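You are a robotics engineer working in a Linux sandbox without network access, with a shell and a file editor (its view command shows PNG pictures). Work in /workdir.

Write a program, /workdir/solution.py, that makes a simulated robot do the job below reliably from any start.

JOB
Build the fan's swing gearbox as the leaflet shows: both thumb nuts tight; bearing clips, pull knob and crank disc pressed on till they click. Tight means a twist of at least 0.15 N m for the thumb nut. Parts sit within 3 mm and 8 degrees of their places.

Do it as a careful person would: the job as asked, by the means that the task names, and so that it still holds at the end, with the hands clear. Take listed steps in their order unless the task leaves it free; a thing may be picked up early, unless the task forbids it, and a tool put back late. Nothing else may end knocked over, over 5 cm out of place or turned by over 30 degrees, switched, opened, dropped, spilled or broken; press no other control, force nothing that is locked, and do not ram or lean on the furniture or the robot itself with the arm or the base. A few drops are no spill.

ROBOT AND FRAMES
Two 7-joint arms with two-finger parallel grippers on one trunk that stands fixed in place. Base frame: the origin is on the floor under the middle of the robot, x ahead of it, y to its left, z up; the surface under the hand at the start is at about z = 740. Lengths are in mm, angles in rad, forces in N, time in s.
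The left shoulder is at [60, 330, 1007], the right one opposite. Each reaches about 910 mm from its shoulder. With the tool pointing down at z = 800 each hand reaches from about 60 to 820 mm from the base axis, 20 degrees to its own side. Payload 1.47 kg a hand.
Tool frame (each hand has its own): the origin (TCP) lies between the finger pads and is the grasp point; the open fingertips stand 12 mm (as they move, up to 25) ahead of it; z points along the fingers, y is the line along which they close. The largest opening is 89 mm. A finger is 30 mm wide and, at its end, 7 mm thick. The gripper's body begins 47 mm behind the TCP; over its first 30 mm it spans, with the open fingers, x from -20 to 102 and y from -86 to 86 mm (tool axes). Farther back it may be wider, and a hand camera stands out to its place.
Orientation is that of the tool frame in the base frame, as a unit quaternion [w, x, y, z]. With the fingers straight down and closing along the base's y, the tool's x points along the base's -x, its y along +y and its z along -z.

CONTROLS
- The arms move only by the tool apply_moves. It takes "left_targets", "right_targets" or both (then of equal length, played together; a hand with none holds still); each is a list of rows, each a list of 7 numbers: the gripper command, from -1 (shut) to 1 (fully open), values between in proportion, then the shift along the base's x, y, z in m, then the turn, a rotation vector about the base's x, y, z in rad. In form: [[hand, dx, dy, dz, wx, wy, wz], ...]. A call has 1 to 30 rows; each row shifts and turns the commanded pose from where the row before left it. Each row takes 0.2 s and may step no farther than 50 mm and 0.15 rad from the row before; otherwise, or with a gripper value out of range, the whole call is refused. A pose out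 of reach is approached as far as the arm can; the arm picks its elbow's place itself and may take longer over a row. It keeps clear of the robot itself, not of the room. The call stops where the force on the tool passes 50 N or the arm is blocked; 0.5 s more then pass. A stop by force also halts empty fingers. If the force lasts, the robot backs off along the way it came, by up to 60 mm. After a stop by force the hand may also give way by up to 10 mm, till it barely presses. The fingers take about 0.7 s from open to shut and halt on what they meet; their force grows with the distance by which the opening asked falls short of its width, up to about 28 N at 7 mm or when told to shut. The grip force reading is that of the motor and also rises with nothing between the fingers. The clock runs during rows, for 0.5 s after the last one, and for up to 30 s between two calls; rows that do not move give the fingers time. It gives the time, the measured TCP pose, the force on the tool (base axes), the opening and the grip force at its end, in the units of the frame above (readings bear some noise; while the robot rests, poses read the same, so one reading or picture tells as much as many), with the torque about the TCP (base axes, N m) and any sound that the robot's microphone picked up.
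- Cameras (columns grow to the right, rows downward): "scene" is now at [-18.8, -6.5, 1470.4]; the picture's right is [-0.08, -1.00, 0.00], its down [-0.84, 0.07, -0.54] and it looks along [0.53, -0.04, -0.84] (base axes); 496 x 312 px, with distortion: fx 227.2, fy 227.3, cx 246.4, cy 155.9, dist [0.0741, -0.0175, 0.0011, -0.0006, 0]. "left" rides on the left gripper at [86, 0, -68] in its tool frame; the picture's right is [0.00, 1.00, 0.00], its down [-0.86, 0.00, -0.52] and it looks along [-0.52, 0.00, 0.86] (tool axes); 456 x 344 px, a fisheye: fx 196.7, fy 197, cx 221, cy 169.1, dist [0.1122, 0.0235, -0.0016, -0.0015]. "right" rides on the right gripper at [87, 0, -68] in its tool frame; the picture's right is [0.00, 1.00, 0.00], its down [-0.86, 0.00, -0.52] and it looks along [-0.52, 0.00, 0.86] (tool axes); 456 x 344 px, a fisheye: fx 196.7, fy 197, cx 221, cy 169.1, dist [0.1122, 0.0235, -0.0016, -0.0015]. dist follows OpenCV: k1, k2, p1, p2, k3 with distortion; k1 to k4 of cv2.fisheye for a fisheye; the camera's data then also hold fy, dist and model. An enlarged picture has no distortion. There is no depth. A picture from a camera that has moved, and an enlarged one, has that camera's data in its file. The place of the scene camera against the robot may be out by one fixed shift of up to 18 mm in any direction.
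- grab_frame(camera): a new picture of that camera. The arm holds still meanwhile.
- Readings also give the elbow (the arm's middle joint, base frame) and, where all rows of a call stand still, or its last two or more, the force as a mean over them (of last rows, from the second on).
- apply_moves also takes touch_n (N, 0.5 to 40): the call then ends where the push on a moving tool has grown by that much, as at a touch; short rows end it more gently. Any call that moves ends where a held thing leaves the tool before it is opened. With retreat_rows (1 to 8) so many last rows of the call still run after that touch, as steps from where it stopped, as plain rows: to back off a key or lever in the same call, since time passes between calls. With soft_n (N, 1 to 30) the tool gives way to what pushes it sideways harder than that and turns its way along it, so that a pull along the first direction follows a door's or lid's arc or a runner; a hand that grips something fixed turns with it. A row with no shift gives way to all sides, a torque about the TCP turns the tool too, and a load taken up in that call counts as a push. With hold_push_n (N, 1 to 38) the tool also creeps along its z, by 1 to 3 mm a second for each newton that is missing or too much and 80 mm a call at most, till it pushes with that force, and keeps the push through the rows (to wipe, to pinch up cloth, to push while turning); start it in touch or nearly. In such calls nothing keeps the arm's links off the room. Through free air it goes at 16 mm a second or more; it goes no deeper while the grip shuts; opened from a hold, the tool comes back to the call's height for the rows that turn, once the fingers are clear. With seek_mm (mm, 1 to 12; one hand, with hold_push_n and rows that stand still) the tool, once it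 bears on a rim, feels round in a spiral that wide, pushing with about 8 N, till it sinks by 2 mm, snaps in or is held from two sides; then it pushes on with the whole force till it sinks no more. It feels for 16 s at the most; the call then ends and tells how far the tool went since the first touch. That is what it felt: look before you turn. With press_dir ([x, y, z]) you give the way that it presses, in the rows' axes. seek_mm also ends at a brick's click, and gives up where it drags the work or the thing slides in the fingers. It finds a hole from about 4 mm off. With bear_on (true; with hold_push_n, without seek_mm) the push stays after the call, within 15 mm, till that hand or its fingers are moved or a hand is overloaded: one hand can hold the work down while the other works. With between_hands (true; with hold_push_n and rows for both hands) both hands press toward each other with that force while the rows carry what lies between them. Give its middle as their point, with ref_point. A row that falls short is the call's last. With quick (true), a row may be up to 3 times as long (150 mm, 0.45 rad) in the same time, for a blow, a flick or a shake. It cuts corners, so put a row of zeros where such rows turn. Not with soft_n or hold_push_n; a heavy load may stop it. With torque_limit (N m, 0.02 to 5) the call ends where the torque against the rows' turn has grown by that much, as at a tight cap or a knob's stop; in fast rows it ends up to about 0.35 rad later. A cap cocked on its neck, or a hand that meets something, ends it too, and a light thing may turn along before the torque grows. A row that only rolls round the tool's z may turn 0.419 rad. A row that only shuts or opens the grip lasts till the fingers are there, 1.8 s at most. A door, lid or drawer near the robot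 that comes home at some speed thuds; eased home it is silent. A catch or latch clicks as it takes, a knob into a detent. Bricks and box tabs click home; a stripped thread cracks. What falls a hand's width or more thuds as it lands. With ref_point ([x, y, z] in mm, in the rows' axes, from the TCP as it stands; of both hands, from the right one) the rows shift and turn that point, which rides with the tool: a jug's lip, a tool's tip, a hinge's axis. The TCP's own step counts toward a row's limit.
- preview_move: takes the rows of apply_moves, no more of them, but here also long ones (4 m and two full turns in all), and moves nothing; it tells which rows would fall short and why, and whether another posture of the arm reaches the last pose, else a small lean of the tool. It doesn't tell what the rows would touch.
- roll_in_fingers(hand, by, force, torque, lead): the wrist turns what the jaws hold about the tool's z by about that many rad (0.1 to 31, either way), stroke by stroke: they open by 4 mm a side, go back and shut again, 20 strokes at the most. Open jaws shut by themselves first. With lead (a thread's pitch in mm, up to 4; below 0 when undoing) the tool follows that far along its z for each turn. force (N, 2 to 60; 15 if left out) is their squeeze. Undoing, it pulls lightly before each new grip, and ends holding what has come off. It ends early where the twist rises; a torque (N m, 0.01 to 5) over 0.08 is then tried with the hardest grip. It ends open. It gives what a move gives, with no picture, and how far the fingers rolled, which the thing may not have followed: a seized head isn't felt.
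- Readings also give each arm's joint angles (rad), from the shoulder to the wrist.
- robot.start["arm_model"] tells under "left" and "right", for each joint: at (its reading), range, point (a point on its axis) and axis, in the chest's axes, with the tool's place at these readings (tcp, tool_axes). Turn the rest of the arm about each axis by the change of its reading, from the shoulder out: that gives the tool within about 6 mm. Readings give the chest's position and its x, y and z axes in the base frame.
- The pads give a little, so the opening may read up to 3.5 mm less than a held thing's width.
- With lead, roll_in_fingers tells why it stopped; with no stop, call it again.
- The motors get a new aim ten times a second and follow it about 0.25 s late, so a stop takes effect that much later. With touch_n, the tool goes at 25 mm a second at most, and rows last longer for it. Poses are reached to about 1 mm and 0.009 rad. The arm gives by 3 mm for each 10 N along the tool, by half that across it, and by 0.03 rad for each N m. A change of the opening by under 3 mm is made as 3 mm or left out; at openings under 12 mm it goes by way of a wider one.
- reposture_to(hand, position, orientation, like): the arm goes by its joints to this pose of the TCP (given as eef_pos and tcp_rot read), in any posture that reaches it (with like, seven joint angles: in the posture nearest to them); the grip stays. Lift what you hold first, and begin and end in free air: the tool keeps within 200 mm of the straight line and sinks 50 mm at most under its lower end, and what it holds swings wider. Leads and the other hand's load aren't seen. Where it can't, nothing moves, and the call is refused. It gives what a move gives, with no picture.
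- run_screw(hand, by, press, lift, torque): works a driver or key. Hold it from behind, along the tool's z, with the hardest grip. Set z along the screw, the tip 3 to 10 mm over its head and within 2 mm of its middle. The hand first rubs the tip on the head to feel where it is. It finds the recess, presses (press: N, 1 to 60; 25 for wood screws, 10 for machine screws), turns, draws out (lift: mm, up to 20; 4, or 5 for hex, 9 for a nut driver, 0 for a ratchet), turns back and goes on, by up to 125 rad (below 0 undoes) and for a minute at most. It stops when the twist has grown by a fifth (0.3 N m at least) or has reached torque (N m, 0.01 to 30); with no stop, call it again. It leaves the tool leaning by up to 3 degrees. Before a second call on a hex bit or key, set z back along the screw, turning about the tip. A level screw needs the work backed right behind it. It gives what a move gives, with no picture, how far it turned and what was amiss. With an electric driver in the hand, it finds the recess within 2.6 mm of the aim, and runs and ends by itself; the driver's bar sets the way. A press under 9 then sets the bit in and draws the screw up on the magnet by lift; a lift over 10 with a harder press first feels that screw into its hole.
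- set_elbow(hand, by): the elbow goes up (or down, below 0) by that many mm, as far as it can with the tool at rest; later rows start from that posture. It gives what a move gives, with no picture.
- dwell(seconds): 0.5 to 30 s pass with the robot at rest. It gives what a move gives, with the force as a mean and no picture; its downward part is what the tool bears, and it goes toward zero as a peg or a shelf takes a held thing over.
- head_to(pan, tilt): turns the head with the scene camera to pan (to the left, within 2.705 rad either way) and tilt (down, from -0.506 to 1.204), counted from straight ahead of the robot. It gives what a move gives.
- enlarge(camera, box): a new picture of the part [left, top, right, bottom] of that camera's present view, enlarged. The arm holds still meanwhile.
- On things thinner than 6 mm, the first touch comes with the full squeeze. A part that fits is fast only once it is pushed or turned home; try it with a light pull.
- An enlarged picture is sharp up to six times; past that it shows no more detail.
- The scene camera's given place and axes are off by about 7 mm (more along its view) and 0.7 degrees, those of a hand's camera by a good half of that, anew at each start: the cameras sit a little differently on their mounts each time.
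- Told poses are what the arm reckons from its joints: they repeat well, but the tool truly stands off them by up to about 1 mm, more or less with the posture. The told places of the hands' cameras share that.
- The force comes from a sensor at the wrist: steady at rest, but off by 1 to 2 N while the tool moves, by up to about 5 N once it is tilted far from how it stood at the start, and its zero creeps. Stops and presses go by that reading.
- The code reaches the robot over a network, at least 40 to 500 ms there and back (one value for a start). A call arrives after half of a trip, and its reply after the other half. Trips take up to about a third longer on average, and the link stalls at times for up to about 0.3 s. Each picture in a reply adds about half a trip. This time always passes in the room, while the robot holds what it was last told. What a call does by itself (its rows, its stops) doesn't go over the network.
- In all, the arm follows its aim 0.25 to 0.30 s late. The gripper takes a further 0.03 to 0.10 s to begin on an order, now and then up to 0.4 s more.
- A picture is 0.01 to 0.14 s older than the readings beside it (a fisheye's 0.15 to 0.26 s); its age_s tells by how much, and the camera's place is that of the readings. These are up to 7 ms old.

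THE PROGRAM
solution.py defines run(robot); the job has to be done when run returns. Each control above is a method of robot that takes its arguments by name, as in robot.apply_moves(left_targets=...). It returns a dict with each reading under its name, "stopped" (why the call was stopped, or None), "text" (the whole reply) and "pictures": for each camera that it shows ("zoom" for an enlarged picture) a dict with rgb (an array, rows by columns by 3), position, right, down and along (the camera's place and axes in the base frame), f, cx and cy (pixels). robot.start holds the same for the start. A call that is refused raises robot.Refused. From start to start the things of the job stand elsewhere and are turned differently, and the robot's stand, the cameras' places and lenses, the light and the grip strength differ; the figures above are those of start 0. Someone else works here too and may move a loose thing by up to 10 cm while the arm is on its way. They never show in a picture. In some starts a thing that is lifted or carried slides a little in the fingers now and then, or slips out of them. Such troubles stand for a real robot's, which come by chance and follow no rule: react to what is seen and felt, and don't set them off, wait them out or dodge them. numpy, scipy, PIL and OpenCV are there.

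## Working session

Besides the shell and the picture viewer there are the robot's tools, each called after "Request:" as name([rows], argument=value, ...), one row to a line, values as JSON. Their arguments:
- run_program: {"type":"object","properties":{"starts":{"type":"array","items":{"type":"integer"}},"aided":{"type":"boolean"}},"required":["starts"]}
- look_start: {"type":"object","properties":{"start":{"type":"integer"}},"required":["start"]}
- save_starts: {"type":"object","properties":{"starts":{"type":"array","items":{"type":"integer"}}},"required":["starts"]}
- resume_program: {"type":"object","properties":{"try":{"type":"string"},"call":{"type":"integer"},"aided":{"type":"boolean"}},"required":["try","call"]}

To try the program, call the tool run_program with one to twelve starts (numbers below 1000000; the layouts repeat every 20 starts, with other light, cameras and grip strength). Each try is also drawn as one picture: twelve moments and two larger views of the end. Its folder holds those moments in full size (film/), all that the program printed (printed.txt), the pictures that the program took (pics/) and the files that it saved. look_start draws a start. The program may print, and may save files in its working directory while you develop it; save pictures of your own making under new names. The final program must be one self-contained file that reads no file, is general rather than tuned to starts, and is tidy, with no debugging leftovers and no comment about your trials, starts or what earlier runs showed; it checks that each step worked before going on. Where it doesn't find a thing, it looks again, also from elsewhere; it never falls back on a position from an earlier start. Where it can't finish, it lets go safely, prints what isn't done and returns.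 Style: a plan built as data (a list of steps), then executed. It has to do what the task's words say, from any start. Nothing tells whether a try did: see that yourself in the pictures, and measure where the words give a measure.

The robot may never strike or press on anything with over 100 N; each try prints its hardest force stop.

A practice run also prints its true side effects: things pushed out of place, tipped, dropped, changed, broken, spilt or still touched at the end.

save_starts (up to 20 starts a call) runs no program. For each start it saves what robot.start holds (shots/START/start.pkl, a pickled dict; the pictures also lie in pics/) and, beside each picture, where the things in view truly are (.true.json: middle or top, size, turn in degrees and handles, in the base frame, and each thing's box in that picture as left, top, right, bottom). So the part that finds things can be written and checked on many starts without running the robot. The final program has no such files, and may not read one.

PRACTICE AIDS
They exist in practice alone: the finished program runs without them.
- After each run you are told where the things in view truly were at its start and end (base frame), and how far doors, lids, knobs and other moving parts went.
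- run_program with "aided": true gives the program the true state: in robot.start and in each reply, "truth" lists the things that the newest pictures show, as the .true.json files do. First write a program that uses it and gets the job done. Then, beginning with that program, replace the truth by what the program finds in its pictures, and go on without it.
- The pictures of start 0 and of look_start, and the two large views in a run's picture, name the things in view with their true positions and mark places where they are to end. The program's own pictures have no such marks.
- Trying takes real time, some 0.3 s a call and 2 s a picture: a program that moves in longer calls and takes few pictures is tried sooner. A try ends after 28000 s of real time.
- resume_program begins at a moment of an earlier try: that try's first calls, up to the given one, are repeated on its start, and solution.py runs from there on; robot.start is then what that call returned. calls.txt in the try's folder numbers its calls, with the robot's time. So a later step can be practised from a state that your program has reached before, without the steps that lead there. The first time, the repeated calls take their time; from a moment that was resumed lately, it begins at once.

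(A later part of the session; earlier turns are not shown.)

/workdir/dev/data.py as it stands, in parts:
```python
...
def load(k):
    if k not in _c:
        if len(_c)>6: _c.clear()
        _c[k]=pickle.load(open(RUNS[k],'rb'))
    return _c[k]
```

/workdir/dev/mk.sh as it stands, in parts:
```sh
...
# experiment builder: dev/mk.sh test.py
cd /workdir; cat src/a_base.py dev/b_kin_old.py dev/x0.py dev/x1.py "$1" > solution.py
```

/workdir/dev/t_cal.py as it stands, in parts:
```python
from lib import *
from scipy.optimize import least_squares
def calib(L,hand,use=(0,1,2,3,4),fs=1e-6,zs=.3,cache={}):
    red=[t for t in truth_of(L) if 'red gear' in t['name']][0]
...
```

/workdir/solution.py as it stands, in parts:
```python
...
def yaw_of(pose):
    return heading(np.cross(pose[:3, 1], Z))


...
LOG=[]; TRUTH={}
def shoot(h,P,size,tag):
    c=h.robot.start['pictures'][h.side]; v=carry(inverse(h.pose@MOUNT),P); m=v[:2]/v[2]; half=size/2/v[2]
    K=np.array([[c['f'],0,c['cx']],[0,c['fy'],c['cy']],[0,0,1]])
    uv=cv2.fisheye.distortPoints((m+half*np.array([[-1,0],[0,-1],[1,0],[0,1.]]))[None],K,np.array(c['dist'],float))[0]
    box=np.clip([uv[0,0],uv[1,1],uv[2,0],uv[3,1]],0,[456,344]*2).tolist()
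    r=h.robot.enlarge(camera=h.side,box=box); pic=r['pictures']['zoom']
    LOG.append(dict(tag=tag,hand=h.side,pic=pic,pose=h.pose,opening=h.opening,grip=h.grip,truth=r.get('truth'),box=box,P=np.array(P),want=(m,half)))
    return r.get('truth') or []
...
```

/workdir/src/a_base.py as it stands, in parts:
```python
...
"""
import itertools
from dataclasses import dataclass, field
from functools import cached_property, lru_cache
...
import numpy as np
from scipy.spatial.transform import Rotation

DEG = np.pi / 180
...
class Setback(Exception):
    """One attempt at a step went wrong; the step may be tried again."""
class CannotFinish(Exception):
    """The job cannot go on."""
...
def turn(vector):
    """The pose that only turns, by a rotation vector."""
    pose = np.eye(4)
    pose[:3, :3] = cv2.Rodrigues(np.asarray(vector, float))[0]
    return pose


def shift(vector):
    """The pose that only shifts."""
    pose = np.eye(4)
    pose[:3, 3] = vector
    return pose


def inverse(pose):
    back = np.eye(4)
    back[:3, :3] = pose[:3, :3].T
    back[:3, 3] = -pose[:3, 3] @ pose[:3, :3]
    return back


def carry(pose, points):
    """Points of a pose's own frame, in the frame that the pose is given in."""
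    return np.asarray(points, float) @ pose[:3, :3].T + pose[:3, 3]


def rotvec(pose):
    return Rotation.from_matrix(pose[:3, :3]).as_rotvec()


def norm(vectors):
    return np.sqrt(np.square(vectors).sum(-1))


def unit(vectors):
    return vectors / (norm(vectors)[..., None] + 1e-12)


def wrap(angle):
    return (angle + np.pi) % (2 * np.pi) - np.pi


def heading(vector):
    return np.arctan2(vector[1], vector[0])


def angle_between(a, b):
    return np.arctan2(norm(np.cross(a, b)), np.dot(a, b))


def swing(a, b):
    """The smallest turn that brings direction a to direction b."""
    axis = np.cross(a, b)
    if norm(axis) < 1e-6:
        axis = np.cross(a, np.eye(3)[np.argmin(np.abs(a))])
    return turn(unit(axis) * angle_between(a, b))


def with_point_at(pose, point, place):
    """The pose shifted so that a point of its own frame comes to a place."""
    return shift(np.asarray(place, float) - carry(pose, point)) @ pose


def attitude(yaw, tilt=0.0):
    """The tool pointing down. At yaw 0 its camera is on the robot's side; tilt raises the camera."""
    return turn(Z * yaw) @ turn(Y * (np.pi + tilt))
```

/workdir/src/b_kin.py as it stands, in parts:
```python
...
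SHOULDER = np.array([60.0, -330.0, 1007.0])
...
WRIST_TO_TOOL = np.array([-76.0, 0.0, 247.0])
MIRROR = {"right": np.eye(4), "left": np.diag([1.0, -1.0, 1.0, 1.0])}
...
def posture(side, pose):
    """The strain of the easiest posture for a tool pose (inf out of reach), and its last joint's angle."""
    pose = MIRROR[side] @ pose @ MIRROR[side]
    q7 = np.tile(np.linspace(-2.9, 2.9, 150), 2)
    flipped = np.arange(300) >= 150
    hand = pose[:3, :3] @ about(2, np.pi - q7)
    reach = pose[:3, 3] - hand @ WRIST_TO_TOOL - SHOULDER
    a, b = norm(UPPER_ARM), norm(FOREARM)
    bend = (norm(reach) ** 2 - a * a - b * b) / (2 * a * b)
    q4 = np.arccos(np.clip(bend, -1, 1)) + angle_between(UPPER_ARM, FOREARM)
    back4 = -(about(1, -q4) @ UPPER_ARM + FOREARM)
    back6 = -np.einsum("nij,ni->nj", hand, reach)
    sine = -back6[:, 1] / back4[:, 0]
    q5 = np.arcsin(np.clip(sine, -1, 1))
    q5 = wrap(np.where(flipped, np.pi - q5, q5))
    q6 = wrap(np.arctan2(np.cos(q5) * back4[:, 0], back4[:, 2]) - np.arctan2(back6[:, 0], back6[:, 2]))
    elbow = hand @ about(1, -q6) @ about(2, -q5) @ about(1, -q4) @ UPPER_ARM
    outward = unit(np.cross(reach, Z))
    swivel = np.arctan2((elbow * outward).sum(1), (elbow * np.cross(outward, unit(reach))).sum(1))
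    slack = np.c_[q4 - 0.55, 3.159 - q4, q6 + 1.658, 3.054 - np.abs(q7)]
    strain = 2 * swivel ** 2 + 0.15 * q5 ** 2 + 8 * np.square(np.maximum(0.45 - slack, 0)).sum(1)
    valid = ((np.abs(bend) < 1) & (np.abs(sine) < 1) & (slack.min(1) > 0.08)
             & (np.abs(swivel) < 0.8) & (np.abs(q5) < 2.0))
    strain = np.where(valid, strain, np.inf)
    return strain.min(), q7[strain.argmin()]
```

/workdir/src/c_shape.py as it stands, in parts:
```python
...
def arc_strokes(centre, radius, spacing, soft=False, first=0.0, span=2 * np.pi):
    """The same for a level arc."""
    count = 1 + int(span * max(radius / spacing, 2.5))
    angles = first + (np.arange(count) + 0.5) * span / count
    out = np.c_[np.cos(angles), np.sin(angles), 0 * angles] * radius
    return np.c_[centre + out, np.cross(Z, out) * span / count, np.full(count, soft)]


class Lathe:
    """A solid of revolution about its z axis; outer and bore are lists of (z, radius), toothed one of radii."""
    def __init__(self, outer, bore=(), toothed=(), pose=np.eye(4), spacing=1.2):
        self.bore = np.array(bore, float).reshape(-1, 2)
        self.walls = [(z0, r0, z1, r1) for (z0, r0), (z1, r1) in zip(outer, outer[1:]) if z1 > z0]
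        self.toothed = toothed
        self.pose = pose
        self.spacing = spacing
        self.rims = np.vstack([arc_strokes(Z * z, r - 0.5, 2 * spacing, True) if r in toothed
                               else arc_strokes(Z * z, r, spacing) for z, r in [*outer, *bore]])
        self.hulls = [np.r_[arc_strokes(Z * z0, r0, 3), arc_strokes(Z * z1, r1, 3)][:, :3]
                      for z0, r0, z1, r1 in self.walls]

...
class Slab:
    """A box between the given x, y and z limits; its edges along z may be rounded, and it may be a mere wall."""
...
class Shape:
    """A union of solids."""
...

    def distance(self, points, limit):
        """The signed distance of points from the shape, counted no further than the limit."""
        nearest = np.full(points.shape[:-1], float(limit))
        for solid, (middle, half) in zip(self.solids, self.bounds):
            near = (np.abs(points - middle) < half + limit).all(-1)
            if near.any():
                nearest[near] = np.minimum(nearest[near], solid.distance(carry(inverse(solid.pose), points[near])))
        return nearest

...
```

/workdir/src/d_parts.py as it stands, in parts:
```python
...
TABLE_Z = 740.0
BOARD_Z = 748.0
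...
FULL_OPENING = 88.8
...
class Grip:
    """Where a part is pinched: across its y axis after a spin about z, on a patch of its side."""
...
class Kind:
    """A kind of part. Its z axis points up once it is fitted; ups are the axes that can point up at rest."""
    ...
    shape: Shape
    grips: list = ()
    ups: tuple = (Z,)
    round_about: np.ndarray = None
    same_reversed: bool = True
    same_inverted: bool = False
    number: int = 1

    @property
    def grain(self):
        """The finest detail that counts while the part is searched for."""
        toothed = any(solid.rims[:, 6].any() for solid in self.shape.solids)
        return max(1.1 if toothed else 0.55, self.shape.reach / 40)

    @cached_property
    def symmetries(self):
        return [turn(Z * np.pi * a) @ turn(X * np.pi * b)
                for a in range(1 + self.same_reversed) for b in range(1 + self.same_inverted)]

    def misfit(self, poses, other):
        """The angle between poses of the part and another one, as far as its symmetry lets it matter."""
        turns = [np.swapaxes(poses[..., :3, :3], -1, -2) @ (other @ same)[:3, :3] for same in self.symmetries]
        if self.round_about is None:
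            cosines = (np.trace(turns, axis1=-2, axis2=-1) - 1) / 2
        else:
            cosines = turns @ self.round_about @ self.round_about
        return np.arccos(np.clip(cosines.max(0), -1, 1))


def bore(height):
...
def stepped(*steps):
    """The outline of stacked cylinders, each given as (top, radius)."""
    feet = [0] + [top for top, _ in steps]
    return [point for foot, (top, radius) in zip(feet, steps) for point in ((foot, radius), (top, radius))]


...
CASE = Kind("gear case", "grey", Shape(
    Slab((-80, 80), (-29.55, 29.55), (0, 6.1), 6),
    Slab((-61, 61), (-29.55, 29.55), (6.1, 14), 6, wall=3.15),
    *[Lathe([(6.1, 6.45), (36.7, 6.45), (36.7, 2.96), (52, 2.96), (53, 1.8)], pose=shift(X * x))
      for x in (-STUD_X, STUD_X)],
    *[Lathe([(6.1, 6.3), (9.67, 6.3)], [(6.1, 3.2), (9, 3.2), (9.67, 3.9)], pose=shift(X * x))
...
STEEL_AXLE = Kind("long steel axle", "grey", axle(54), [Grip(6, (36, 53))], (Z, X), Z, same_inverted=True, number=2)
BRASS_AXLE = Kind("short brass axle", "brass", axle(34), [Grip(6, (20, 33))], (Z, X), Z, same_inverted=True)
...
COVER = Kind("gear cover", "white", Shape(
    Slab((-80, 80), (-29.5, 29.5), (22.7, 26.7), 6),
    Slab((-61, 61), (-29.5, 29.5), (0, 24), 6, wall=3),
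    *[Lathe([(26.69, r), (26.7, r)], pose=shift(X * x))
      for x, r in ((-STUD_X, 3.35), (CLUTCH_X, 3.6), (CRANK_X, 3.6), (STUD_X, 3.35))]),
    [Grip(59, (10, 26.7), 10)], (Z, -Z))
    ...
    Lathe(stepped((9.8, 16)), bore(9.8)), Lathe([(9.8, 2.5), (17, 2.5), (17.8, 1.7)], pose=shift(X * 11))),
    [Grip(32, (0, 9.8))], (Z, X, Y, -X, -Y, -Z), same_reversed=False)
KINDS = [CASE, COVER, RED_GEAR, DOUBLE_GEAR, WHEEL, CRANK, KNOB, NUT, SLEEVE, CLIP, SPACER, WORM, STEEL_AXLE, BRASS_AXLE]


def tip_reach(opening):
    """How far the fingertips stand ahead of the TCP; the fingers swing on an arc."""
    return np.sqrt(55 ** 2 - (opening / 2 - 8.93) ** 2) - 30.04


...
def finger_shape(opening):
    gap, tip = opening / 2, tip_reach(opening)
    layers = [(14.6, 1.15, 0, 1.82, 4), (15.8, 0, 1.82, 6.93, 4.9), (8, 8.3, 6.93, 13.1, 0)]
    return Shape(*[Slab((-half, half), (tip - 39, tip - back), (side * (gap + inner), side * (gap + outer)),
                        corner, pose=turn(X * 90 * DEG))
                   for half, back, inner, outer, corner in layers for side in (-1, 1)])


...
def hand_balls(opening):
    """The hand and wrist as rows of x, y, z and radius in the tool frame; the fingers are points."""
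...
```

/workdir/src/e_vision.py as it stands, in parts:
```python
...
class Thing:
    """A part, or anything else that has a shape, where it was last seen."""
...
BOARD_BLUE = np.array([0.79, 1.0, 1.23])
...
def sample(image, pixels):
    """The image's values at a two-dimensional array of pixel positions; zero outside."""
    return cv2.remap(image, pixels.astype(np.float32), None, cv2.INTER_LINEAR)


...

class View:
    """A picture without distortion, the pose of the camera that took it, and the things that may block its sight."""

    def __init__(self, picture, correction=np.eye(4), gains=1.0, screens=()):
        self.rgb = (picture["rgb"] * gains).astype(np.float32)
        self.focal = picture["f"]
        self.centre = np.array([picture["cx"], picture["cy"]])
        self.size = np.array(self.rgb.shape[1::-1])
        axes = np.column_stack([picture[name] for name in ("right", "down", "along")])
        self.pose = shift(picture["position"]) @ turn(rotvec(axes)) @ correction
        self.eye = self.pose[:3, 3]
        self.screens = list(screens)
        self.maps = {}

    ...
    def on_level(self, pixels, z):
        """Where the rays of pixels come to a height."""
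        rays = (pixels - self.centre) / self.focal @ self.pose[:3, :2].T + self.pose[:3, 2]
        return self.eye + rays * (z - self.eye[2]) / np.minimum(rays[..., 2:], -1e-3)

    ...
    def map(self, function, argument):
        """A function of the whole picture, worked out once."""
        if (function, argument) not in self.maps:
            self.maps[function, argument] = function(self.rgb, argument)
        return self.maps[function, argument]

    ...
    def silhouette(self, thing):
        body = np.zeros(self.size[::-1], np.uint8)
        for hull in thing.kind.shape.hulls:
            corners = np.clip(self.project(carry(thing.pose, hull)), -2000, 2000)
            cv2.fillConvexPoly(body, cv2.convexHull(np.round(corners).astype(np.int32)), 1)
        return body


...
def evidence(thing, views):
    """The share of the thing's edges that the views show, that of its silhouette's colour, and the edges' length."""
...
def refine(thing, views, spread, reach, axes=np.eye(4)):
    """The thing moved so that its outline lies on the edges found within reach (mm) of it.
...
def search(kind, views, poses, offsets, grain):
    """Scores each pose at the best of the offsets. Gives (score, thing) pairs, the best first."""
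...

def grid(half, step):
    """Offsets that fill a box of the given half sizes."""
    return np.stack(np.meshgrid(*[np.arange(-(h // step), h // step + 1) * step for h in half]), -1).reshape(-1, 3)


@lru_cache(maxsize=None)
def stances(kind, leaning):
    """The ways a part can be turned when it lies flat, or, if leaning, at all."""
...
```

```bash
cd /workdir && python3 - <<'E'
s=open('src/a_base.py').read()
s=s.replace("import itertools\nfrom dataclasses import dataclass, field","import copy\nimport itertools\nfrom dataclasses import dataclass").replace("from scipy.spatial","from scipy.optimize import least_squares\nfrom scipy.spatial")
s+='''def yaw_of(tool):
    return heading(np.cross(tool[:3, 1], Z))


def tilt_of(tool):
    return np.arctan2(tool[..., 2, 0], -tool[..., 2, 2])


def upright(tool, z):
    """The tool pointing straight down, moved to a height."""
    return shift([*tool[:2, 3], z]) @ attitude(yaw_of(tool))


def grid(half, step):
    """Offsets that fill a box of the given half sizes."""
    return np.stack(np.meshgrid(*[np.arange(-(h // step), h // step + 1) * step for h in half]), -1).reshape(-1, 3)


SPINS = np.array([turn(Z * 15 * DEG * k) for k in range(24)])


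'''
open('src/a_base.py','w').write(s)

s=open('src/b_kin.py').read()
s=s.replace('''(np.abs(q5) < 2.0))
''','''(np.abs(q5) < 2.4) & (reach[:, 2] + SHOULDER[2] > pose[2, 3] + 100))
    if tilt_of(pose) > 35 * DEG:
        before = posture("right", upright(pose, pose[2, 3] + 100))[1]
        valid &= (abs(before) > 0.5) & (q7 * before > 0)
''')
s+='''def wrist_place(side, pose, q7):
    return carry(pose @ MIRROR[side] @ turn(Z * (np.pi - q7)), -WRIST_TO_TOOL)


'''
open('src/b_kin.py','w').write(s)

s=open('src/c_shape.py').read()
s=s.replace('''else arc_strokes(Z * z, r, spacing) for z, r in [*outer, *bore]])''','''else arc_strokes(Z * z, r, spacing) for z, r in [*outer, *bore * (3 if toothed else 1)]])''')
open('src/c_shape.py','w').write(s)

s=open('src/d_parts.py').read()
s=s.replace("[Grip(32, (0, 9.8))], (Z, X, Y","[Grip(32, (0, 9.8), spin=15 * DEG * k) for k in range(24)], (Z, X, Y")
s=s.replace("KINDS = [CASE, COVER,","KINDS = [COVER,")
s=s.replace('''

def tip_reach''','''
RACK_HOLES = [(110, y, 25) for y in (171, 215, 259)]
BOARD = Kind("work board", "blue", Shape(Slab((-175, 175), (-390, 390), (-8, 0), spacing=15)))
FIXTURES = Kind("board's rack, rests and pegs", "wood", Shape(
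    Slab((99, 121), (155, 275), (0, 10), 3),
    *[Slab((x - 3, x + 3), (143, 157), (0, 17)) for x in (-109, -71)],
    *[Lathe(stepped((11, 2.9)), pose=shift([x, y, 0])) for x, y in ((15, 225), (15, 295), (-10, -285))],
    Lathe(stepped((5, 9), (12, 2.8)), pose=shift([-100, -145, 0]))))
LEAFLET = Kind("leaflet", "white", Shape(Slab((0, 2), (-210, 210), (0, 282), pose=turn(Y * 20 * DEG), spacing=10)),
               same_reversed=False)


def tip_reach''')
s=s.replace("(14.6, 1.15, 0, 1.82, 4), (15.8, 0, 1.82, 6.93, 4.9), (8, 8.3, 6.93, 13.1, 0)]","(16.6, -0.4, -0.3, 7.2, 4.9), (8, 8.3, 7.2, 13.5, 0)]").replace("(tip - 39, tip - back)","(tip - 50, tip - back)")
open('src/d_parts.py','w').write(s)

s=open('src/e_vision.py').read()
a=s.index('def grid('); b=s.index('@lru_cache(maxsize=None)\ndef stances'); s=s[:a]+s[b:]
s=s.replace('''        axes = np.column_stack([picture[name] for name in ("right", "down", "along")])
        self.pose = shift(picture["position"]) @ turn(rotvec(axes)) @ correction
''','''        self.pose = camera_pose(picture) @ correction
''').replace('''class View:''','''def camera_pose(picture):
    return shift(picture["position"]) @ turn(rotvec(np.column_stack([picture[k] for k in ("right", "down", "along")])))


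class View:''')
s=s.replace('''    def distance(self, points, limit):
        return self.kind''','''    @property
    def points(self):
        return carry(self.pose, self.kind.shape.points)

    @property
    def lowest(self):
        return self.points[:, 2].min()

    def moved(self, by):
        return Thing(self.kind, by @ self.pose)

    def turned(self, by):
        """The thing turned about its middle."""
        return self.moved(with_point_at(by, self.middle, self.middle))

    def set_at(self, place):
        """The thing with its middle over a place, and its lowest point level with it."""
        return self.moved(shift(place - np.r_[self.middle[:2], self.lowest]))

    def distance(self, points, limit):
        return self.kind''')
s+='''def merit(thing, views):
    """How well the views bear a thing out: the more edges the better, where it is there at all."""
    edges, colour, length = evidence(thing, views)
    return (edges + 0.5 * colour - 0.4) * length


def borne_out(thing, views):
    edges, colour, _ = evidence(thing, views)
    return edges > 0.25 and colour > 0.12 and edges + 0.5 * colour > 0.55


def lie_flat(thing, views):
    """The thing fitted again as lying flat, and on the board or table if it is near their level; None if it leans."""
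    up = max((thing.pose[:3, :3] @ same[:3, :3] @ up for same in thing.kind.symmetries for up in thing.kind.ups),
             key=lambda axis: axis[2])
    if angle_between(up, Z) > 11 * DEG:
        return None
    thing = thing.turned(swing(up, Z))
    for level in (TABLE_Z, BOARD_Z):
        if abs(thing.lowest - level) < 3:
            return refine(thing.moved(shift(Z * (level - thing.lowest))), views, [2, 2, 0.02, 0, 0, 0.1], 2)
    return refine(thing, views, [2, 2, 2, 0, 0, 0.1], 2)


def squared_up(thing):
    """A round part turned about its own axis so that its x or z axis points up as far as it can."""
    axis = thing.kind.round_about
    if axis is None or abs(thing.pose[2, :3] @ axis) > 0.9999:
        return thing
    up = thing.pose[2, :3]
    return Thing(thing.kind, thing.pose @ turn(Z * heading(up) if axis[2] else Y * np.arctan2(up[0], up[2])))


def locate(kind, views, place, radius, highest):
    """The best fit of a loose part near a place, with its merit; highest is how high its foot may be."""
    place = np.r_[place[:2], (TABLE_Z + highest) / 2]
    offsets = grid((radius, radius, highest - place[2] + 2), 1.2 * kind.grain)
    starts = []
    for leaning in (False, True) if kind.shape.reach < 40 else (False,):
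        poses = [Thing(kind, stance).set_at(place).pose for stance in stances(kind, leaning)]
        ranked = [thing for _, thing in search(kind, views, poses, offsets, kind.grain)]
        starts += ranked[:4] + [thing for thing in ranked[4:] if thing.pose[2, 2] > 0.85][:2]
    found = []
    for start in starts:
        free = squared_up(refine(start, views, [3, 3, 3, 0.2, 0.2, 0.2], 3 * kind.grain))
        found.append((0.8 * merit(free, views), free))
        flat = lie_flat(free, views)
        if flat:
            found.append((merit(flat, views) * (1 if kind.lean(flat.pose) < 0.1 else 0.92), flat))
    return max(found, key=lambda pair: pair[0])


def track(thing, views, radius, yaws=(0,), spread=(2, 2, 0.05, 0, 0, 0.1)):
    """A thing found again near where it was, turned by about one of the yaws."""
    for grain in (thing.kind.grain, 1.0) if thing.kind.grain > 1.5 else (thing.kind.grain,):
        poses = [thing.turned(turn(Z * yaw)).pose for yaw in yaws]
        ranked = search(thing.kind, views, poses, grid((radius, radius, 0), grain / 1.5), grain)
        thing, radius, yaws = ranked[0][1], 2 * grain, np.arange(-2, 3) * DEG
    return max((refine(thing, views, spread, 2.5 * grain) for _, thing in ranked[:2]), key=lambda fit: merit(fit, views))


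'''
open('src/e_vision.py','w').write(s)
s=open('src/d_parts.py').read()
s=s.replace('''    def misfit(self''','''    def lean(self, pose):
        """How far the part is from standing as it will when fitted."""
        return np.arccos(np.clip(abs(pose[2, 2]) if self.same_inverted else pose[2, 2], -1, 1))

    def misfit(self''')
open('src/d_parts.py','w').write(s)
E
cat > src/f_hand.py <<'E'
# ---------------------------------------------------------------- cameras and hands

class Camera:
    """One of the robot's cameras, with what has been learned about its mounting and its colour cast."""

    def __init__(self, robot, name):
        self.robot = robot
        self.name = name
        self.lens = robot.start["pictures"][name]
        self.correction = np.eye(4)
        self.gains = np.ones(3)

    def look(self, pose, point, size, screens=()):
        """An enlarged view, size mm wide, of a point; pose is the camera's as the robot tells it."""
        lens = self.lens
        matrix = np.array([[lens["f"], 0, lens["cx"]], [0, lens["fy"], lens["cy"]], [0, 0, 1]])
        rim = carry(inverse(pose @ self.correction), point) + size / 2 * np.array([-X, -Y, X, Y])
        project = cv2.fisheye.projectPoints if lens["model"] == "fisheye" else cv2.projectPoints
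        pixels = project(rim[None], 0 * X, 0 * X, matrix, np.array(lens["dist"], float))[0].reshape(4, 2)
        limits = np.array(lens["rgb"].shape[1::-1])
        first = np.clip(pixels.min(0), 0, limits - 30)
        box = np.r_[first, np.clip(pixels.max(0), first + 30, limits)].tolist()
        picture = self.robot.enlarge(camera=self.name, box=box)["pictures"]["zoom"]
        return View(picture, self.correction, self.gains, screens)

    def balance(self, view):
        """Takes out the colour cast, by the board's blue in a view."""
        blue = view.rgb[(view.rgb[..., 2] > 1.15 * view.rgb[..., 0]) & (view.rgb[..., 1] > 50)]
        if len(blue) > 2000:
            self.gains = self.gains * BOARD_BLUE / np.median(blue / blue[:, 1:2], 0)


def line(start, end, stride, sweep=None):
    """Poses from start (left out) to end, in a straight line; sweep is the turn about the vertical."""
    if sweep is None:
        sweep = wrap(yaw_of(end) - yaw_of(start))
    lean = rotvec(inverse(start) @ turn(-Z * sweep) @ end)
    way = end[:3, 3] - start[:3, 3]
    count = 1 + int(max(norm(way) / stride, (abs(sweep) + norm(lean)) / 0.145))
    return [with_point_at(turn(Z * sweep * s) @ start @ turn(lean * s), 0 * X, start[:3, 3] + way * s)
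            for s in np.arange(1, count + 1) / count]


def gap_between(a, b):
    """How far apart two tool poses are, a turn counted as the way of a point 50 mm off."""
    return max(norm(a[:3, 3] - b[:3, 3]), 50 * norm(rotvec(inverse(a) @ b)))


class Hand:
    """Moves one hand and keeps its latest readings. load is what it holds, in the tool's frame."""

    def __init__(self, robot, side):
        self.robot = robot
        self.side = side
        self.shoulder = carry(MIRROR[side], SHOULDER)
        self.parking = MIRROR[side] @ shift([380, -560, 1020]) @ attitude(1.2) @ MIRROR[side]
        self.sounds = []
        self.note(robot.start)
        self.aim = self.pose
        self.grip = self.opening
        self.load = None
        self.camera = Camera(robot, side)
        self.mount = inverse(self.pose) @ camera_pose(self.camera.lens)

    def note(self, reply):
        def reading(name):
            return np.array(reply[f"{self.side}_{name}"], float)
        self.pose = shift(reading("eef_pos")) @ turn(Rotation.from_quat(np.roll(reading("tcp_rot"), -1)).as_rotvec())
        self.opening = float(reading("opening"))
        self.force = reading("ft_force")
        self.torque = reading("ft_torque")
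        self.joints = reading("joint angles")
        self.sounds += [row for row in reply["text"].splitlines() if row.startswith("heard")]
        return reply

    def look(self, point, size, screens=()):
        fingers = Thing(Kind("fingers", "black", finger_shape(round(self.opening, 1))), self.pose)
        return self.camera.look(self.pose @ self.mount, point, size, [fingers, *screens])

    def follow(self, path, **options):
        """Moves through the poses, one row each. Returns why it was stopped, or None."""
        for first in range(0, len(path), 30):
            poses = [self.aim] + path[first:first + 30]
            grip = np.clip(2 * self.grip / FULL_OPENING - 1, -1, 1)
            rows = [np.r_[grip, (b[:3, 3] - a[:3, 3]) / 1000, rotvec(b @ inverse(a))].tolist()
                    for a, b in zip(poses, poses[1:])]
            stopped = self.note(self.robot.apply_moves(**{f"{self.side}_targets": rows}, **options))["stopped"]
            self.aim = self.pose if stopped else poses[-1]
            if self.load and self.opening < self.grip + 1.5:
                lost, self.load = self.load, None
                raise Setback(f"the {lost.kind.name} slipped from the fingers")
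            if stopped:
                return stopped
        return None

    def open_to(self, opening):
        if abs(opening - self.grip) > 0.3:
            self.grip = opening
            self.follow([self.aim] * 2)

    def move(self, path):
        """Moves through free air, and makes sure that the tool ends where it should."""
        goal = path[-1]
        for attempt in range(4):
            stopped = self.follow(path + [goal])
            if stopped:
                raise Setback(f"the {self.side} hand was stopped: {stopped}")
            miss = gap_between(self.pose, goal)
            if miss < 0.9 + 0.5 * attempt:
                return
            if miss > 4:
                self.note(self.robot.set_elbow(hand=self.side, by=200))
            elif attempt == 0:
                self.follow([goal] * 2)
            self.aim = self.pose
            path = line(self.aim, goal, 20)
        raise Setback(f"the {self.side} hand does not get to its goal")

    def feel_to(self, goal, touch=3.0, stride=4.0):
        """Moves slowly in a straight line till it touches something. True if it did."""
        return self.follow(line(self.aim, goal, stride), touch_n=touch) is not None

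    def sweep_to(self, goal):
        """The turn about the vertical that leads to the goal without winding up the wrist."""
        swing_round = wrap(heading(goal[:3, 3] - self.shoulder) - heading(self.pose[:3, 3] - self.shoulder))
        likely = swing_round + MIRROR[self.side][1, 1] * (self.joints[6] - posture(self.side, goal)[1])
        return likely + wrap(yaw_of(goal) - yaw_of(self.aim) - likely)


E
cat > src/g_bench.py <<'E'
# ---------------------------------------------------------------- what is known of the table

class Bench:
    """Where everything was last seen. The fitted parts are kept in the case's frame."""

    def __init__(self, board, leaflet, case):
        self.board = board
        self.leaflet = leaflet
        self.gearbox = case
        self.fitted = []
        self.loose = []

    @property
    def fixtures(self):
        return Thing(FIXTURES, self.board.pose)

    def standing(self, without=None):
        """The things on the board."""
        return [thing for thing in [self.fixtures, self.gearbox] + self.loose if thing is not without]

    def near(self, place, radius, without=None):
        return [thing for thing in self.standing(without) if thing.distance(place[None], radius)[0] < radius]

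    def tallest(self):
        return max(BOARD_Z + 56, self.gearbox.points[:, 2].max())

    def on_table(self, points):
        """Which points lie where a loose part can: on the board, or on the table round it."""
        x, y, _ = np.moveaxis(carry(inverse(self.board.pose), points), -1, 0)
        behind, along, _ = np.moveaxis(carry(inverse(self.leaflet.pose), points), -1, 0)
        return (x > -212) & (x < 300) & (y > -418) & (y < 475) & ((behind < -6) | (np.abs(along) > 225))

    def add_fitted(self, part):
        """From now on a part, given in the case's frame, belongs to the gearbox."""
        self.fitted.append(part)
        solids = [copy.copy(solid) for solid in part.kind.shape.solids]
        for solid in solids:
            solid.pose = part.pose @ solid.pose
        shape = Shape(*self.gearbox.kind.shape.solids, *solids)
        self.gearbox = Thing(Kind("gearbox", "grey", shape, same_reversed=False), self.gearbox.pose)

    def clearance(self, balls, poses, without=None, limit=4.0):
        """For each pose of a set of balls, how far they stay from everything, counted up to the limit."""
        least = np.full(poses.shape[:-2], limit)
        for group in (balls[balls[:, 3] == 0], balls[balls[:, 3] > 0]):
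            if not len(group):
                continue
            centres = group[:, :3] @ np.swapaxes(poses[..., :3, :3], -1, -2) + poses[..., None, :3, 3]
            far = limit + group[:, 3].max()
            gaps = np.minimum(centres[..., 2] - TABLE_Z, self.leaflet.distance(centres, far + 7) - 7)
            low = centres[..., 2] - group[:, 3] < self.tallest() + limit
            if low.any():
                points = centres[low]
                middle, radius = (points.min(0) + points.max(0)) / 2, norm(np.ptp(points, axis=0)) / 2 + far
                things = [self.board] + self.near(middle, radius, without)
                gaps[low] = np.min([gaps[low]] + [thing.distance(points, far) for thing in things], 0)
            least = np.minimum(least, (gaps - group[:, 3]).min(-1))
        return least


def overview(robot):
    """The board, the leaflet and the case as the scene camera shows them."""
    camera = Camera(robot, "scene")
    for pan, tilt in ((0, 0.9), (0, 1.15), (0.35, 0.8), (-0.35, 0.8)):
        robot.head_to(pan=pan, tilt=tilt)
        pose = camera_pose(robot.grab_frame(camera="scene")["pictures"]["scene"])
        view = camera.look(pose, carry(pose, Z * 900), 1500)
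        blue = cv2.morphologyEx((view.map(likeness, "blue") > 0.3).astype(np.uint8), cv2.MORPH_OPEN, np.ones((3, 3)))
        patches = cv2.findContours(blue, cv2.RETR_EXTERNAL, cv2.CHAIN_APPROX_SIMPLE)[0]
        if not patches:
            continue
        rim = view.on_level(max(patches, key=cv2.contourArea)[:, 0], BOARD_Z)
        middle = np.r_[cv2.minAreaRect(rim[:, :2].astype(np.float32))[0], BOARD_Z]
        camera.balance(view)
        view = camera.look(pose, middle + [90, 0, 60], 950)
        board = loose_fit(Thing(BOARD, shift(middle)), view, np.arange(-15, 16, 3) * DEG, 40, 5.0)
        leaflet = Thing(LEAFLET, board.pose @ shift([250, 0, TABLE_Z - BOARD_Z]))
        leaflet = level_fit(leaflet, view, np.arange(-24, 25, 2) * DEG, 100, 5.0)
        if min(evidence(board, [view])[0], evidence(leaflet, [view])[0]) < 0.3:
            continue
        for y in (0, -200, 200):
            case = Thing(CASE, board.pose @ shift(Y * y))
            view = camera.look(pose, case.middle, 400)
            case = level_fit(case, view, np.arange(0, 360, 5) * DEG, 130, 2.0)
            if borne_out(case, [view]):
                level = shift([*board.pose[:2, 3], BOARD_Z]) @ turn(Z * heading(board.pose[:3, 0])) @ inverse(board.pose)
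                return Bench(board.moved(level), leaflet.moved(level), case.moved(level))
    raise CannotFinish("the board, the leaflet and the gear case are not all in sight")


def level_fit(thing, view, yaws, radius, grain):
    """A thing found in a view after a slide and a turn on the surface that it stands on."""
    for _ in range(2):
        offsets = grid((radius, radius, 0), grain / 2) @ thing.pose[:3, :3].T
        thing = search(thing.kind, [view], [thing.pose @ turn(Z * yaw) for yaw in yaws], offsets, grain)[0][1]
        radius = 5 * grain
    return refine(thing, [view], [5, 5, 0, 0, 0, 0.1], 2 * grain, thing.pose)


def loose_fit(thing, view, yaws, radius, grain):
    """A thing as it appears to a camera whose place is known only roughly."""
    ray = unit(thing.middle - view.eye)
    depths = np.linspace(-0.8, 0.8, 11) * radius
    for coarseness in (2.5, 1):
        poses = [shift(ray * depth) @ thing.pose @ turn(Z * yaw) for depth in depths for yaw in yaws]
        offsets = grid((radius, radius, 0), coarseness * grain / 2) @ view.pose[:3, :3].T
        ranked = search(thing.kind, [view], poses, offsets, coarseness * grain)
        thing, radius, yaws, depths = ranked[0][1], 4 * grain, np.array([-1, 0, 1]) * DEG, depths[2:-2]
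    spread = [5 * grain] * 3 + [0.02] * 3
    thing = max((refine(thing, [view], spread, 3 * grain) for _, thing in ranked[:5]), key=lambda fit: merit(fit, [view]))
    return refine(thing, [view], spread, grain)


def hand_eye(views, cases):
    """The camera's correction and the case's pose that explain how the case appeared, and the misfit in pixels."""
    points = CASE.shape.points[::25]
    guess = shift([*cases[0].pose[:2, 3], BOARD_Z]) @ turn(Z * heading(cases[0].pose[:3, 0]))
    spread = np.r_[[5] * 3, [0.01] * 3, 50, 50, 0.3, 0.002, 0.002, 0.5, [0.2] * 3 * len(views)]

    def unpack(values):
        rows = (values * spread).reshape(-1, 3)
        return shift(rows[0]) @ turn(rows[1]), guess @ shift(rows[2]) @ turn(rows[3]), rows[4:]

    def misses(values):
        correction, case, slips = unpack(values)
        found = [values]
        for view, seen, slip in zip(views, cases, slips):
            appears = view.pose @ inverse(view.pose @ correction) @ shift(slip) @ case
            found.append((view.project(carry(appears, points)) - view.project(carry(seen.pose, points))).ravel())
        return np.concatenate(found)
    solution = least_squares(misses, 0 * spread)
    return *unpack(solution.x)[:2], solution.fun[len(spread):].std()


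def sightings(bench, kind, views):
    """Places where the views show a patch of the kind's colour that no known thing explains, the likeliest first."""
    found = []
    for view in views:
        pixels = np.dstack(np.meshgrid(*map(np.arange, view.size)))
        scale = view.scale(view.on_level(view.size / 2, BOARD_Z))
        known = sum(view.silhouette(thing) for thing in bench.standing() + [bench.leaflet] + view.screens[:1])
        free = (cv2.dilate(known, np.ones((int(5 * scale),) * 2)) == 0) & bench.on_table(view.on_level(pixels, BOARD_Z + 4))
        patches = cv2.morphologyEx(view.map(likeness, kind.colour) * free, cv2.MORPH_OPEN, np.ones((int(2.5 * scale),) * 2))
        patches = cv2.GaussianBlur(patches, (0, 0), 0.38 * kind.shape.reach * scale)
        peaks = (patches >= cv2.dilate(patches, np.ones((15, 15)))) & (patches > 0.07)
        found += zip(patches[peaks], view.on_level(pixels[peaks], BOARD_Z + 0.25 * kind.shape.reach + 2))
    places = [carry(bench.board.pose, hole) for hole in RACK_HOLES if kind in (STEEL_AXLE, BRASS_AXLE)]
    for _, place in sorted(found, key=lambda pair: -pair[0]):
        if all(norm(place - other) > kind.shape.reach for other in places):
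            places.append(place)
    return places


E
cat > src/i_crew.py <<'E'
# ---------------------------------------------------------------- getting about and finding things

class Scout:
    """Moves the hands over the table, one at a time, and keeps the bench's record up to date."""

    def __init__(self, robot):
        self.robot = robot
        self.hands = [Hand(robot, side) for side in ("left", "right")]
        self.hand = self.hands[0]
        self.bench = None
        self.surveys = 0

    def get_ready(self):
        """Parks the arms, finds the board and the case, and calibrates the hands' cameras on the case."""
        for hand in self.hands:
            above = upright(hand.aim, max(hand.aim[2, 3], hand.parking[2, 3]))
            hand.move(line(hand.aim, above, 40) + line(above, hand.parking, 45, hand.sweep_to(hand.parking)))
        self.bench = overview(self.robot)
        for hand in self.hands:
            self.calibrate(hand)
        self.survey()

    def use(self, hand):
        """Makes a hand the working one, and parks the other."""
        if hand is not self.hand:
            self.travel(self.hand.parking)
            self.hand = hand

    def balls(self):
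        """The working hand with its load."""
        balls = hand_balls(round(self.hand.opening))
        if self.hand.load:
            points = self.hand.load.points[::3]
            balls = np.r_[balls, np.c_[points, np.zeros(len(points))]]
        return balls

    def cruising_height(self, tool):
        """The height of the TCP at which the hand and its load pass over everything, tilted or not."""
        balls = self.balls()
        tilts = line(upright(tool, tool[2, 3]), tool, 50) + [upright(tool, 0)]
        return self.bench.tallest() + 12 - min((balls[:, :3] @ pose[2, :3] - balls[:, 3]).min() for pose in tilts)

    def raised(self, tool, extra=0.0):
        return shift(Z * max(self.cruising_height(tool) + extra - tool[2, 3], 0)) @ tool

    def travel(self, goal):
        """Goes up, across with the tool pointing down, and down to a goal; the tool tilts only on the spot."""
        hand = self.hand
        stride = 32 if hand.load else 45
        for extra in (0, 40, 90, 150, 230):
            start, end = self.raised(hand.aim, extra), self.raised(goal, extra)
            first, last = upright(start, start[2, 3]), upright(end, end[2, 3])
            legs = [line(start, first, stride), line(first, last, stride, hand.sweep_to(last)), line(last, end, stride)]
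            if self.bench.clearance(self.balls(), np.array(sum(legs, []))).min() > 0:
                break
        else:
            raise Setback("there is no free way for the hand")
        legs = [line(hand.aim, start, 20), *legs, line(end, goal, 20)]
        if gap_between(hand.aim, goal) < 12:
            legs = [line(hand.aim, goal, 6)]
        hand.move([pose for leg in legs for pose in leg + leg[-1:] * (len(leg) > 1)])

    def stations(self, place, heights, aheads, hands=None, yaws=SPINS):
        """A hand, and tool poses from which its camera, at one of the heights, has a place the given ways ahead."""
        hands = hands or ([self.hand] if self.hand.load else self.hands)
        found = []
        for rank, (height, ways) in enumerate(itertools.product(heights, aheads)):
            for hand, spin in itertools.product(hands, yaws):
                eye = hand.mount[:3, 3]
                poses = [with_point_at(spin @ attitude(0), eye + [-way, 0, height], place) for way in ways]
                cost = max(posture(hand.side, pose)[0] for pose in poses)
                balls = self.balls() if hand is self.hand else hand_balls(round(hand.opening))
                if cost < 4 and self.bench.clearance(balls, np.array(poses), limit=15).min() > 10:
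                    cost += 0.3 * rank + 0.3 * abs(hand.sweep_to(poses[0])) + (hand is not self.hand)
                    found.append((cost, hand, poses))
            if found and min(cost for cost, _, _ in found) < 1.2 + 0.3 * rank:
                break
        if not found:
            raise Setback("a place is out of the cameras' reach")
        return min(found, key=lambda choice: choice[0])[1:]

    def views_of(self, place, size, heights, aheads, screens=()):
        hand, poses = self.stations(place, heights, aheads)
        self.use(hand)
        views = []
        for pose in poses:
            self.travel(pose)
            views.append(hand.look(place, size, [*screens] + ([hand.load.moved(hand.pose)] if hand.load else [])))
        return views

    def wide_view(self, place, size):
        return self.views_of(np.r_[place[:2], BOARD_Z], size, (330, 280), ([100], [60], [170], [240]))[0]

    def calibrate(self, hand):
        """Works out how a hand's camera really sits, from views of the case all round."""
        bench = self.bench
        self.use(hand)
        for height in (135, 165, 150):
            views, cases = [], []
            for yaw, tilt in ((90, 0), (90, -25), (45, 0), (150, 0), (-150, 0), (-90, 0)):
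                pose = shift(bench.gearbox.pose[:3, 3] + Z * height) @ attitude(MIRROR[hand.side][1, 1] * yaw * DEG, tilt * DEG)
                if posture(hand.side, pose)[0] > 3 or bench.clearance(self.balls(), pose, limit=25) < 20:
                    continue
                self.travel(pose)
                view = hand.look(carry(bench.gearbox.pose, Z * 15), 200 if views else 240)
                hand.camera.balance(view)
                case = loose_fit(bench.gearbox, view, np.array([0] if views else [0, 3, -3, 177, 180, 183]) * DEG, 25 if views else 40, 1.0)
                if evidence(case, [view])[0] > 0.55:
                    if not views:
                        self.follow_case(case.pose)
                    views.append(view)
                    cases.append(case)
            if len(views) >= 4:
                correction, case, misfit = hand_eye(views, cases)
                if misfit < 0.45:
                    hand.camera.correction = correction
                    self.follow_case(case)
                    return
        raise CannotFinish(f"the {hand.side} camera does not show the gear case clearly")

    def follow_case(self, pose):
        """Takes a better sight of the case as one of the board and the leaflet, too."""
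        bench = self.bench
        slide = shift((pose[:3, 3] - bench.gearbox.pose[:3, 3]) * [1, 1, 0])
        bench.board, bench.leaflet = bench.board.moved(slide), bench.leaflet.moved(slide)
        bench.gearbox.pose = shift([*pose[:2, 3], BOARD_Z]) @ turn(Z * heading(pose[:3, 0]))

    def survey(self):
        """Looks over the whole board, each time from other places, and makes a new list of the loose parts."""
        bench = self.bench
        aside = np.array([np.cos(2.4 * self.surveys), np.sin(2.4 * self.surveys), 0]) * 45 * (self.surveys > 0)
        size = 300 if self.surveys else 240
        self.surveys += 1
        views = []
        for row, y in enumerate(np.linspace(-360, 360, 5)):
            for x in (-150, 0, 150)[::(-1) ** row]:
                try:
                    views.append(self.wide_view(carry(bench.board.pose, [x, y, 0]) + aside, size))
                except Setback as setback:
                    print(f"Survey: {setback}.")
        board = refine(refine(bench.board, views, [5, 5, 0, 0, 0, 0.02], 14), views, [2, 2, 0, 0, 0, 0.01], 3)
        bench.leaflet = bench.leaflet.moved(board.pose @ inverse(bench.board.pose))
        bench.board = board
        bench.loose = []
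        self.identify(views)

    def missing(self):
        """The kinds of which a part is neither fitted, nor held, nor known to lie somewhere."""
        known = [thing.kind for thing in self.bench.fitted + self.bench.loose + [self.hand.load] if thing]
        return [kind for kind in KINDS if known.count(kind) < kind.number]

    def identify(self, views):
        """Takes a close look at whatever in the views may be a missing part."""
        for kind in self.missing():
            for place in sightings(self.bench, kind, views)[:7]:
                if kind in self.missing() and all(thing.distance(place[None], 3)[0] > 2 for thing in self.bench.loose):
                    try:
                        self.inspect(place, kind)
                    except Setback as setback:
                        print(f"Looking for the {kind.name}: {setback}.")

    def inspect(self, place, expected):
        """Looks closely at a place, and records the missing part that lies there, if any."""
        big = expected is COVER
        views = self.views_of(place, 250 if big else 90, (240, 200) if big else (170,), ([20, 90], [5, 55], [70, 140]),
                              self.bench.near(place, 45))
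        found = []
        for kind in self.missing():
            middle = views[0].project(place + grid((14, 14, 0), 1.0))[None]
            if (kind is COVER) == big and sample(views[0].map(likeness, kind.colour), middle).mean() > 0.015:
                score, thing = locate(kind, views, place, 60 if big else 14, BOARD_Z + 6)
                if borne_out(thing, views):
                    found.append((score, thing))
        if found:
            self.bench.loose.append(max(found, key=lambda pair: pair[0])[1])


E
cat > dev/harness.py <<'E'


# ================================================================ development logging
import pickle,time,traceback,builtins,sys
OUT=open('out.txt','w'); LOG=[]; TRUTH={}; T0=time.time(); CLOCK=[0,0]
np.set_printoptions(precision=2,suppress=True,linewidth=200)
def say(*a): builtins.print('%4.0f c%d v%d'%(CLOCK[0],CLOCK[1],len(LOG)-1),*[round(float(x),2) if isinstance(x,(float,np.floating)) else x for x in a],file=OUT,flush=True)
def print(*a): say('PRINT',*a)
class Spy:
    def __init__(s,r): s._r=r; s.start=r.start; s.Refused=r.Refused; s.last=None
    def __getattr__(s,n):
        def f(**k):
            r=getattr(s._r,n)(**k); s.last=r; CLOCK[0]=r.get('time_s',CLOCK[0]); CLOCK[1]+=1
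            for row in r['text'].splitlines():
                if row.startswith('heard'): say('HEARD',row)
            if r.get('stopped') and 'changed by as much' not in r['stopped']: say('STOPPED',n,r['stopped'][:150])
            if n=='set_elbow': say('set_elbow')
            return r
        return f
_look=Camera.look
def look(self,pose,point,size,screens=()):
    v=_look(self,pose,point,size,screens); r=self.robot.last; p=dict(r['pictures']['zoom']); p['rgb']=cv2.imencode('.jpg',p['rgb'][...,::-1],[1,96,cv2.IMWRITE_JPEG_SAMPLING_FACTOR,cv2.IMWRITE_JPEG_SAMPLING_FACTOR_444])[1]
    f=sys._getframe(1); tag=[]
    while f and len(tag)<2:
        if f.f_code.co_name not in ('look','views_of','w','wide_view'): tag.append(f.f_code.co_name)
        f=f.f_back
    v.index=len(LOG); v.truth=r.get('truth') or []; h=[h for h in CREW.hands if h.side==self.name]
    LOG.append(dict(tag=tag[0],pic=p,hand=self.name,correction=self.correction,gains=self.gains,screens=[(t.kind.name,t.pose) for t in screens],truth=v.truth,P=np.array(point),size=size,fits=[],
        pose=h[0].pose if h else None,opening=h[0].opening if h else 0,load=(h[0].load.kind.name,h[0].load.pose) if h and h[0].load else None,fitted=[(t.kind.name,t.pose) for t in CREW.bench.fitted] if CREW.bench else []))
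    return v
Camera.look=look
def err(t,views):
    n='gear case' if t.kind.name=='gearbox' else t.kind.name; m=carry(t.pose,CASE.shape.middle) if n=='gear case' else t.middle
    T=[u for v in views for u in v.truth if n in u['name']]
    return np.round(min((m-u['centre'] for u in T),key=norm),1) if T else '?'
def desc(t,views):
    for v in views: LOG[v.index]['fits'].append((t.kind.name,t.pose))
    return '%s at %s lean %.0f yaw %.1f err %s ev %s'%(t.kind.name,np.round(t.middle,1),t.kind.lean(t.pose)/DEG,heading(t.pose[:3,1])/DEG-90,err(t,views),np.array(evidence(t,views)))
def hook(owner,name,after):
    f=owner[name] if isinstance(owner,dict) else getattr(owner,name)
    def w(*a,**k):
        t=time.time(); r=f(*a,**k); after(r,time.time()-t,*a); return r
    if isinstance(owner,dict): owner[name]=w
    else: setattr(owner,name,w)
G=globals()
hook(G,'locate',lambda r,t,*a: say('  locate',desc(r[1],a[1]),'merit %.0f'%r[0],'OK' if borne_out(r[1],a[1]) else 'no','%.1fs'%t))
hook(G,'track',lambda r,t,*a: say('  track',desc(r,a[1]),'moved',r.middle-a[0].middle,'%.1fs'%t))
hook(G,'level_fit',lambda r,t,*a: say('  level_fit',desc(r,[a[1]]),'%.1fs'%t))
hook(G,'loose_fit',lambda r,t,*a: say('  loose_fit',desc(r,[a[1]]),'%.1fs'%t))
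hook(G,'hand_eye',lambda r,t,*a: say('hand_eye',r[0][:3,3],rotvec(r[0])*1e3,r[1][:3,3],r[2]))
hook(Scout,'survey',lambda r,t,s: say('SURVEY missing',[k.name for k in s.missing()],'board',s.bench.board.pose[:3,3],heading(s.bench.board.pose[:3,0])/DEG,'leaflet',s.bench.leaflet.pose[:3,3],heading(s.bench.leaflet.pose[:3,0])/DEG,'%.0fs'%t))
_init=Scout.__init__
def init(s,*a): 
    global CREW; CREW=s; _init(s,*a)
Scout.__init__=init
#EXTRA
_run=run
def run(robot):
    try: _run(Spy(robot))
    except Exception: say('CRASH',traceback.format_exc()); builtins.print('CRASH')
    finally:
        say('END real %.0f cpu %.0f'%(time.time()-T0,time.process_time())); pickle.dump(LOG,open('log.pkl','wb'))
E
cat > dev/build.sh <<'E'
#!/bin/bash
# build.sh [clean]
cd /workdir; cat src/*.py > solution.py
[ "$1" = clean ] || cat dev/harness.py >> solution.py
python3 -m py_compile solution.py
E
chmod +x dev/build.sh
cat > src/z_run.py <<'E'
def run(robot):
    Scout(robot).get_ready()
E
dev/build.sh; cd /tmp && python3 -c "
import sys; sys.path.insert(0,'/workdir')
from solution import *
import builtins
builtins.print(tilt_of(attitude(1,.5)),yaw_of(attitude(1,.5)),yaw_of(MIRROR['left']@attitude(1.2)@MIRROR['left']),[ (k.name,len(stances(k,False)),len(stances(k,True))) for k in KINDS],len(CASE.shape.points))"
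```

```text
0.4999999999999999 1.0 -1.2 [('gear cover', 74, 336), ('large red gear', 11, 25), ('yellow double gear', 22, 50), ('white worm wheel', 22, 50), ('crank disc', 120, 672), ('pull knob', 22, 50), ('thumb nut', 22, 50), ('clutch sleeve', 11, 25), ('bearing clip', 60, 348), ('gear spacer', 11, 25), ('steel worm', 12, 25), ('long steel axle', 14, 25), ('short brass axle', 11, 25)] 1324
```

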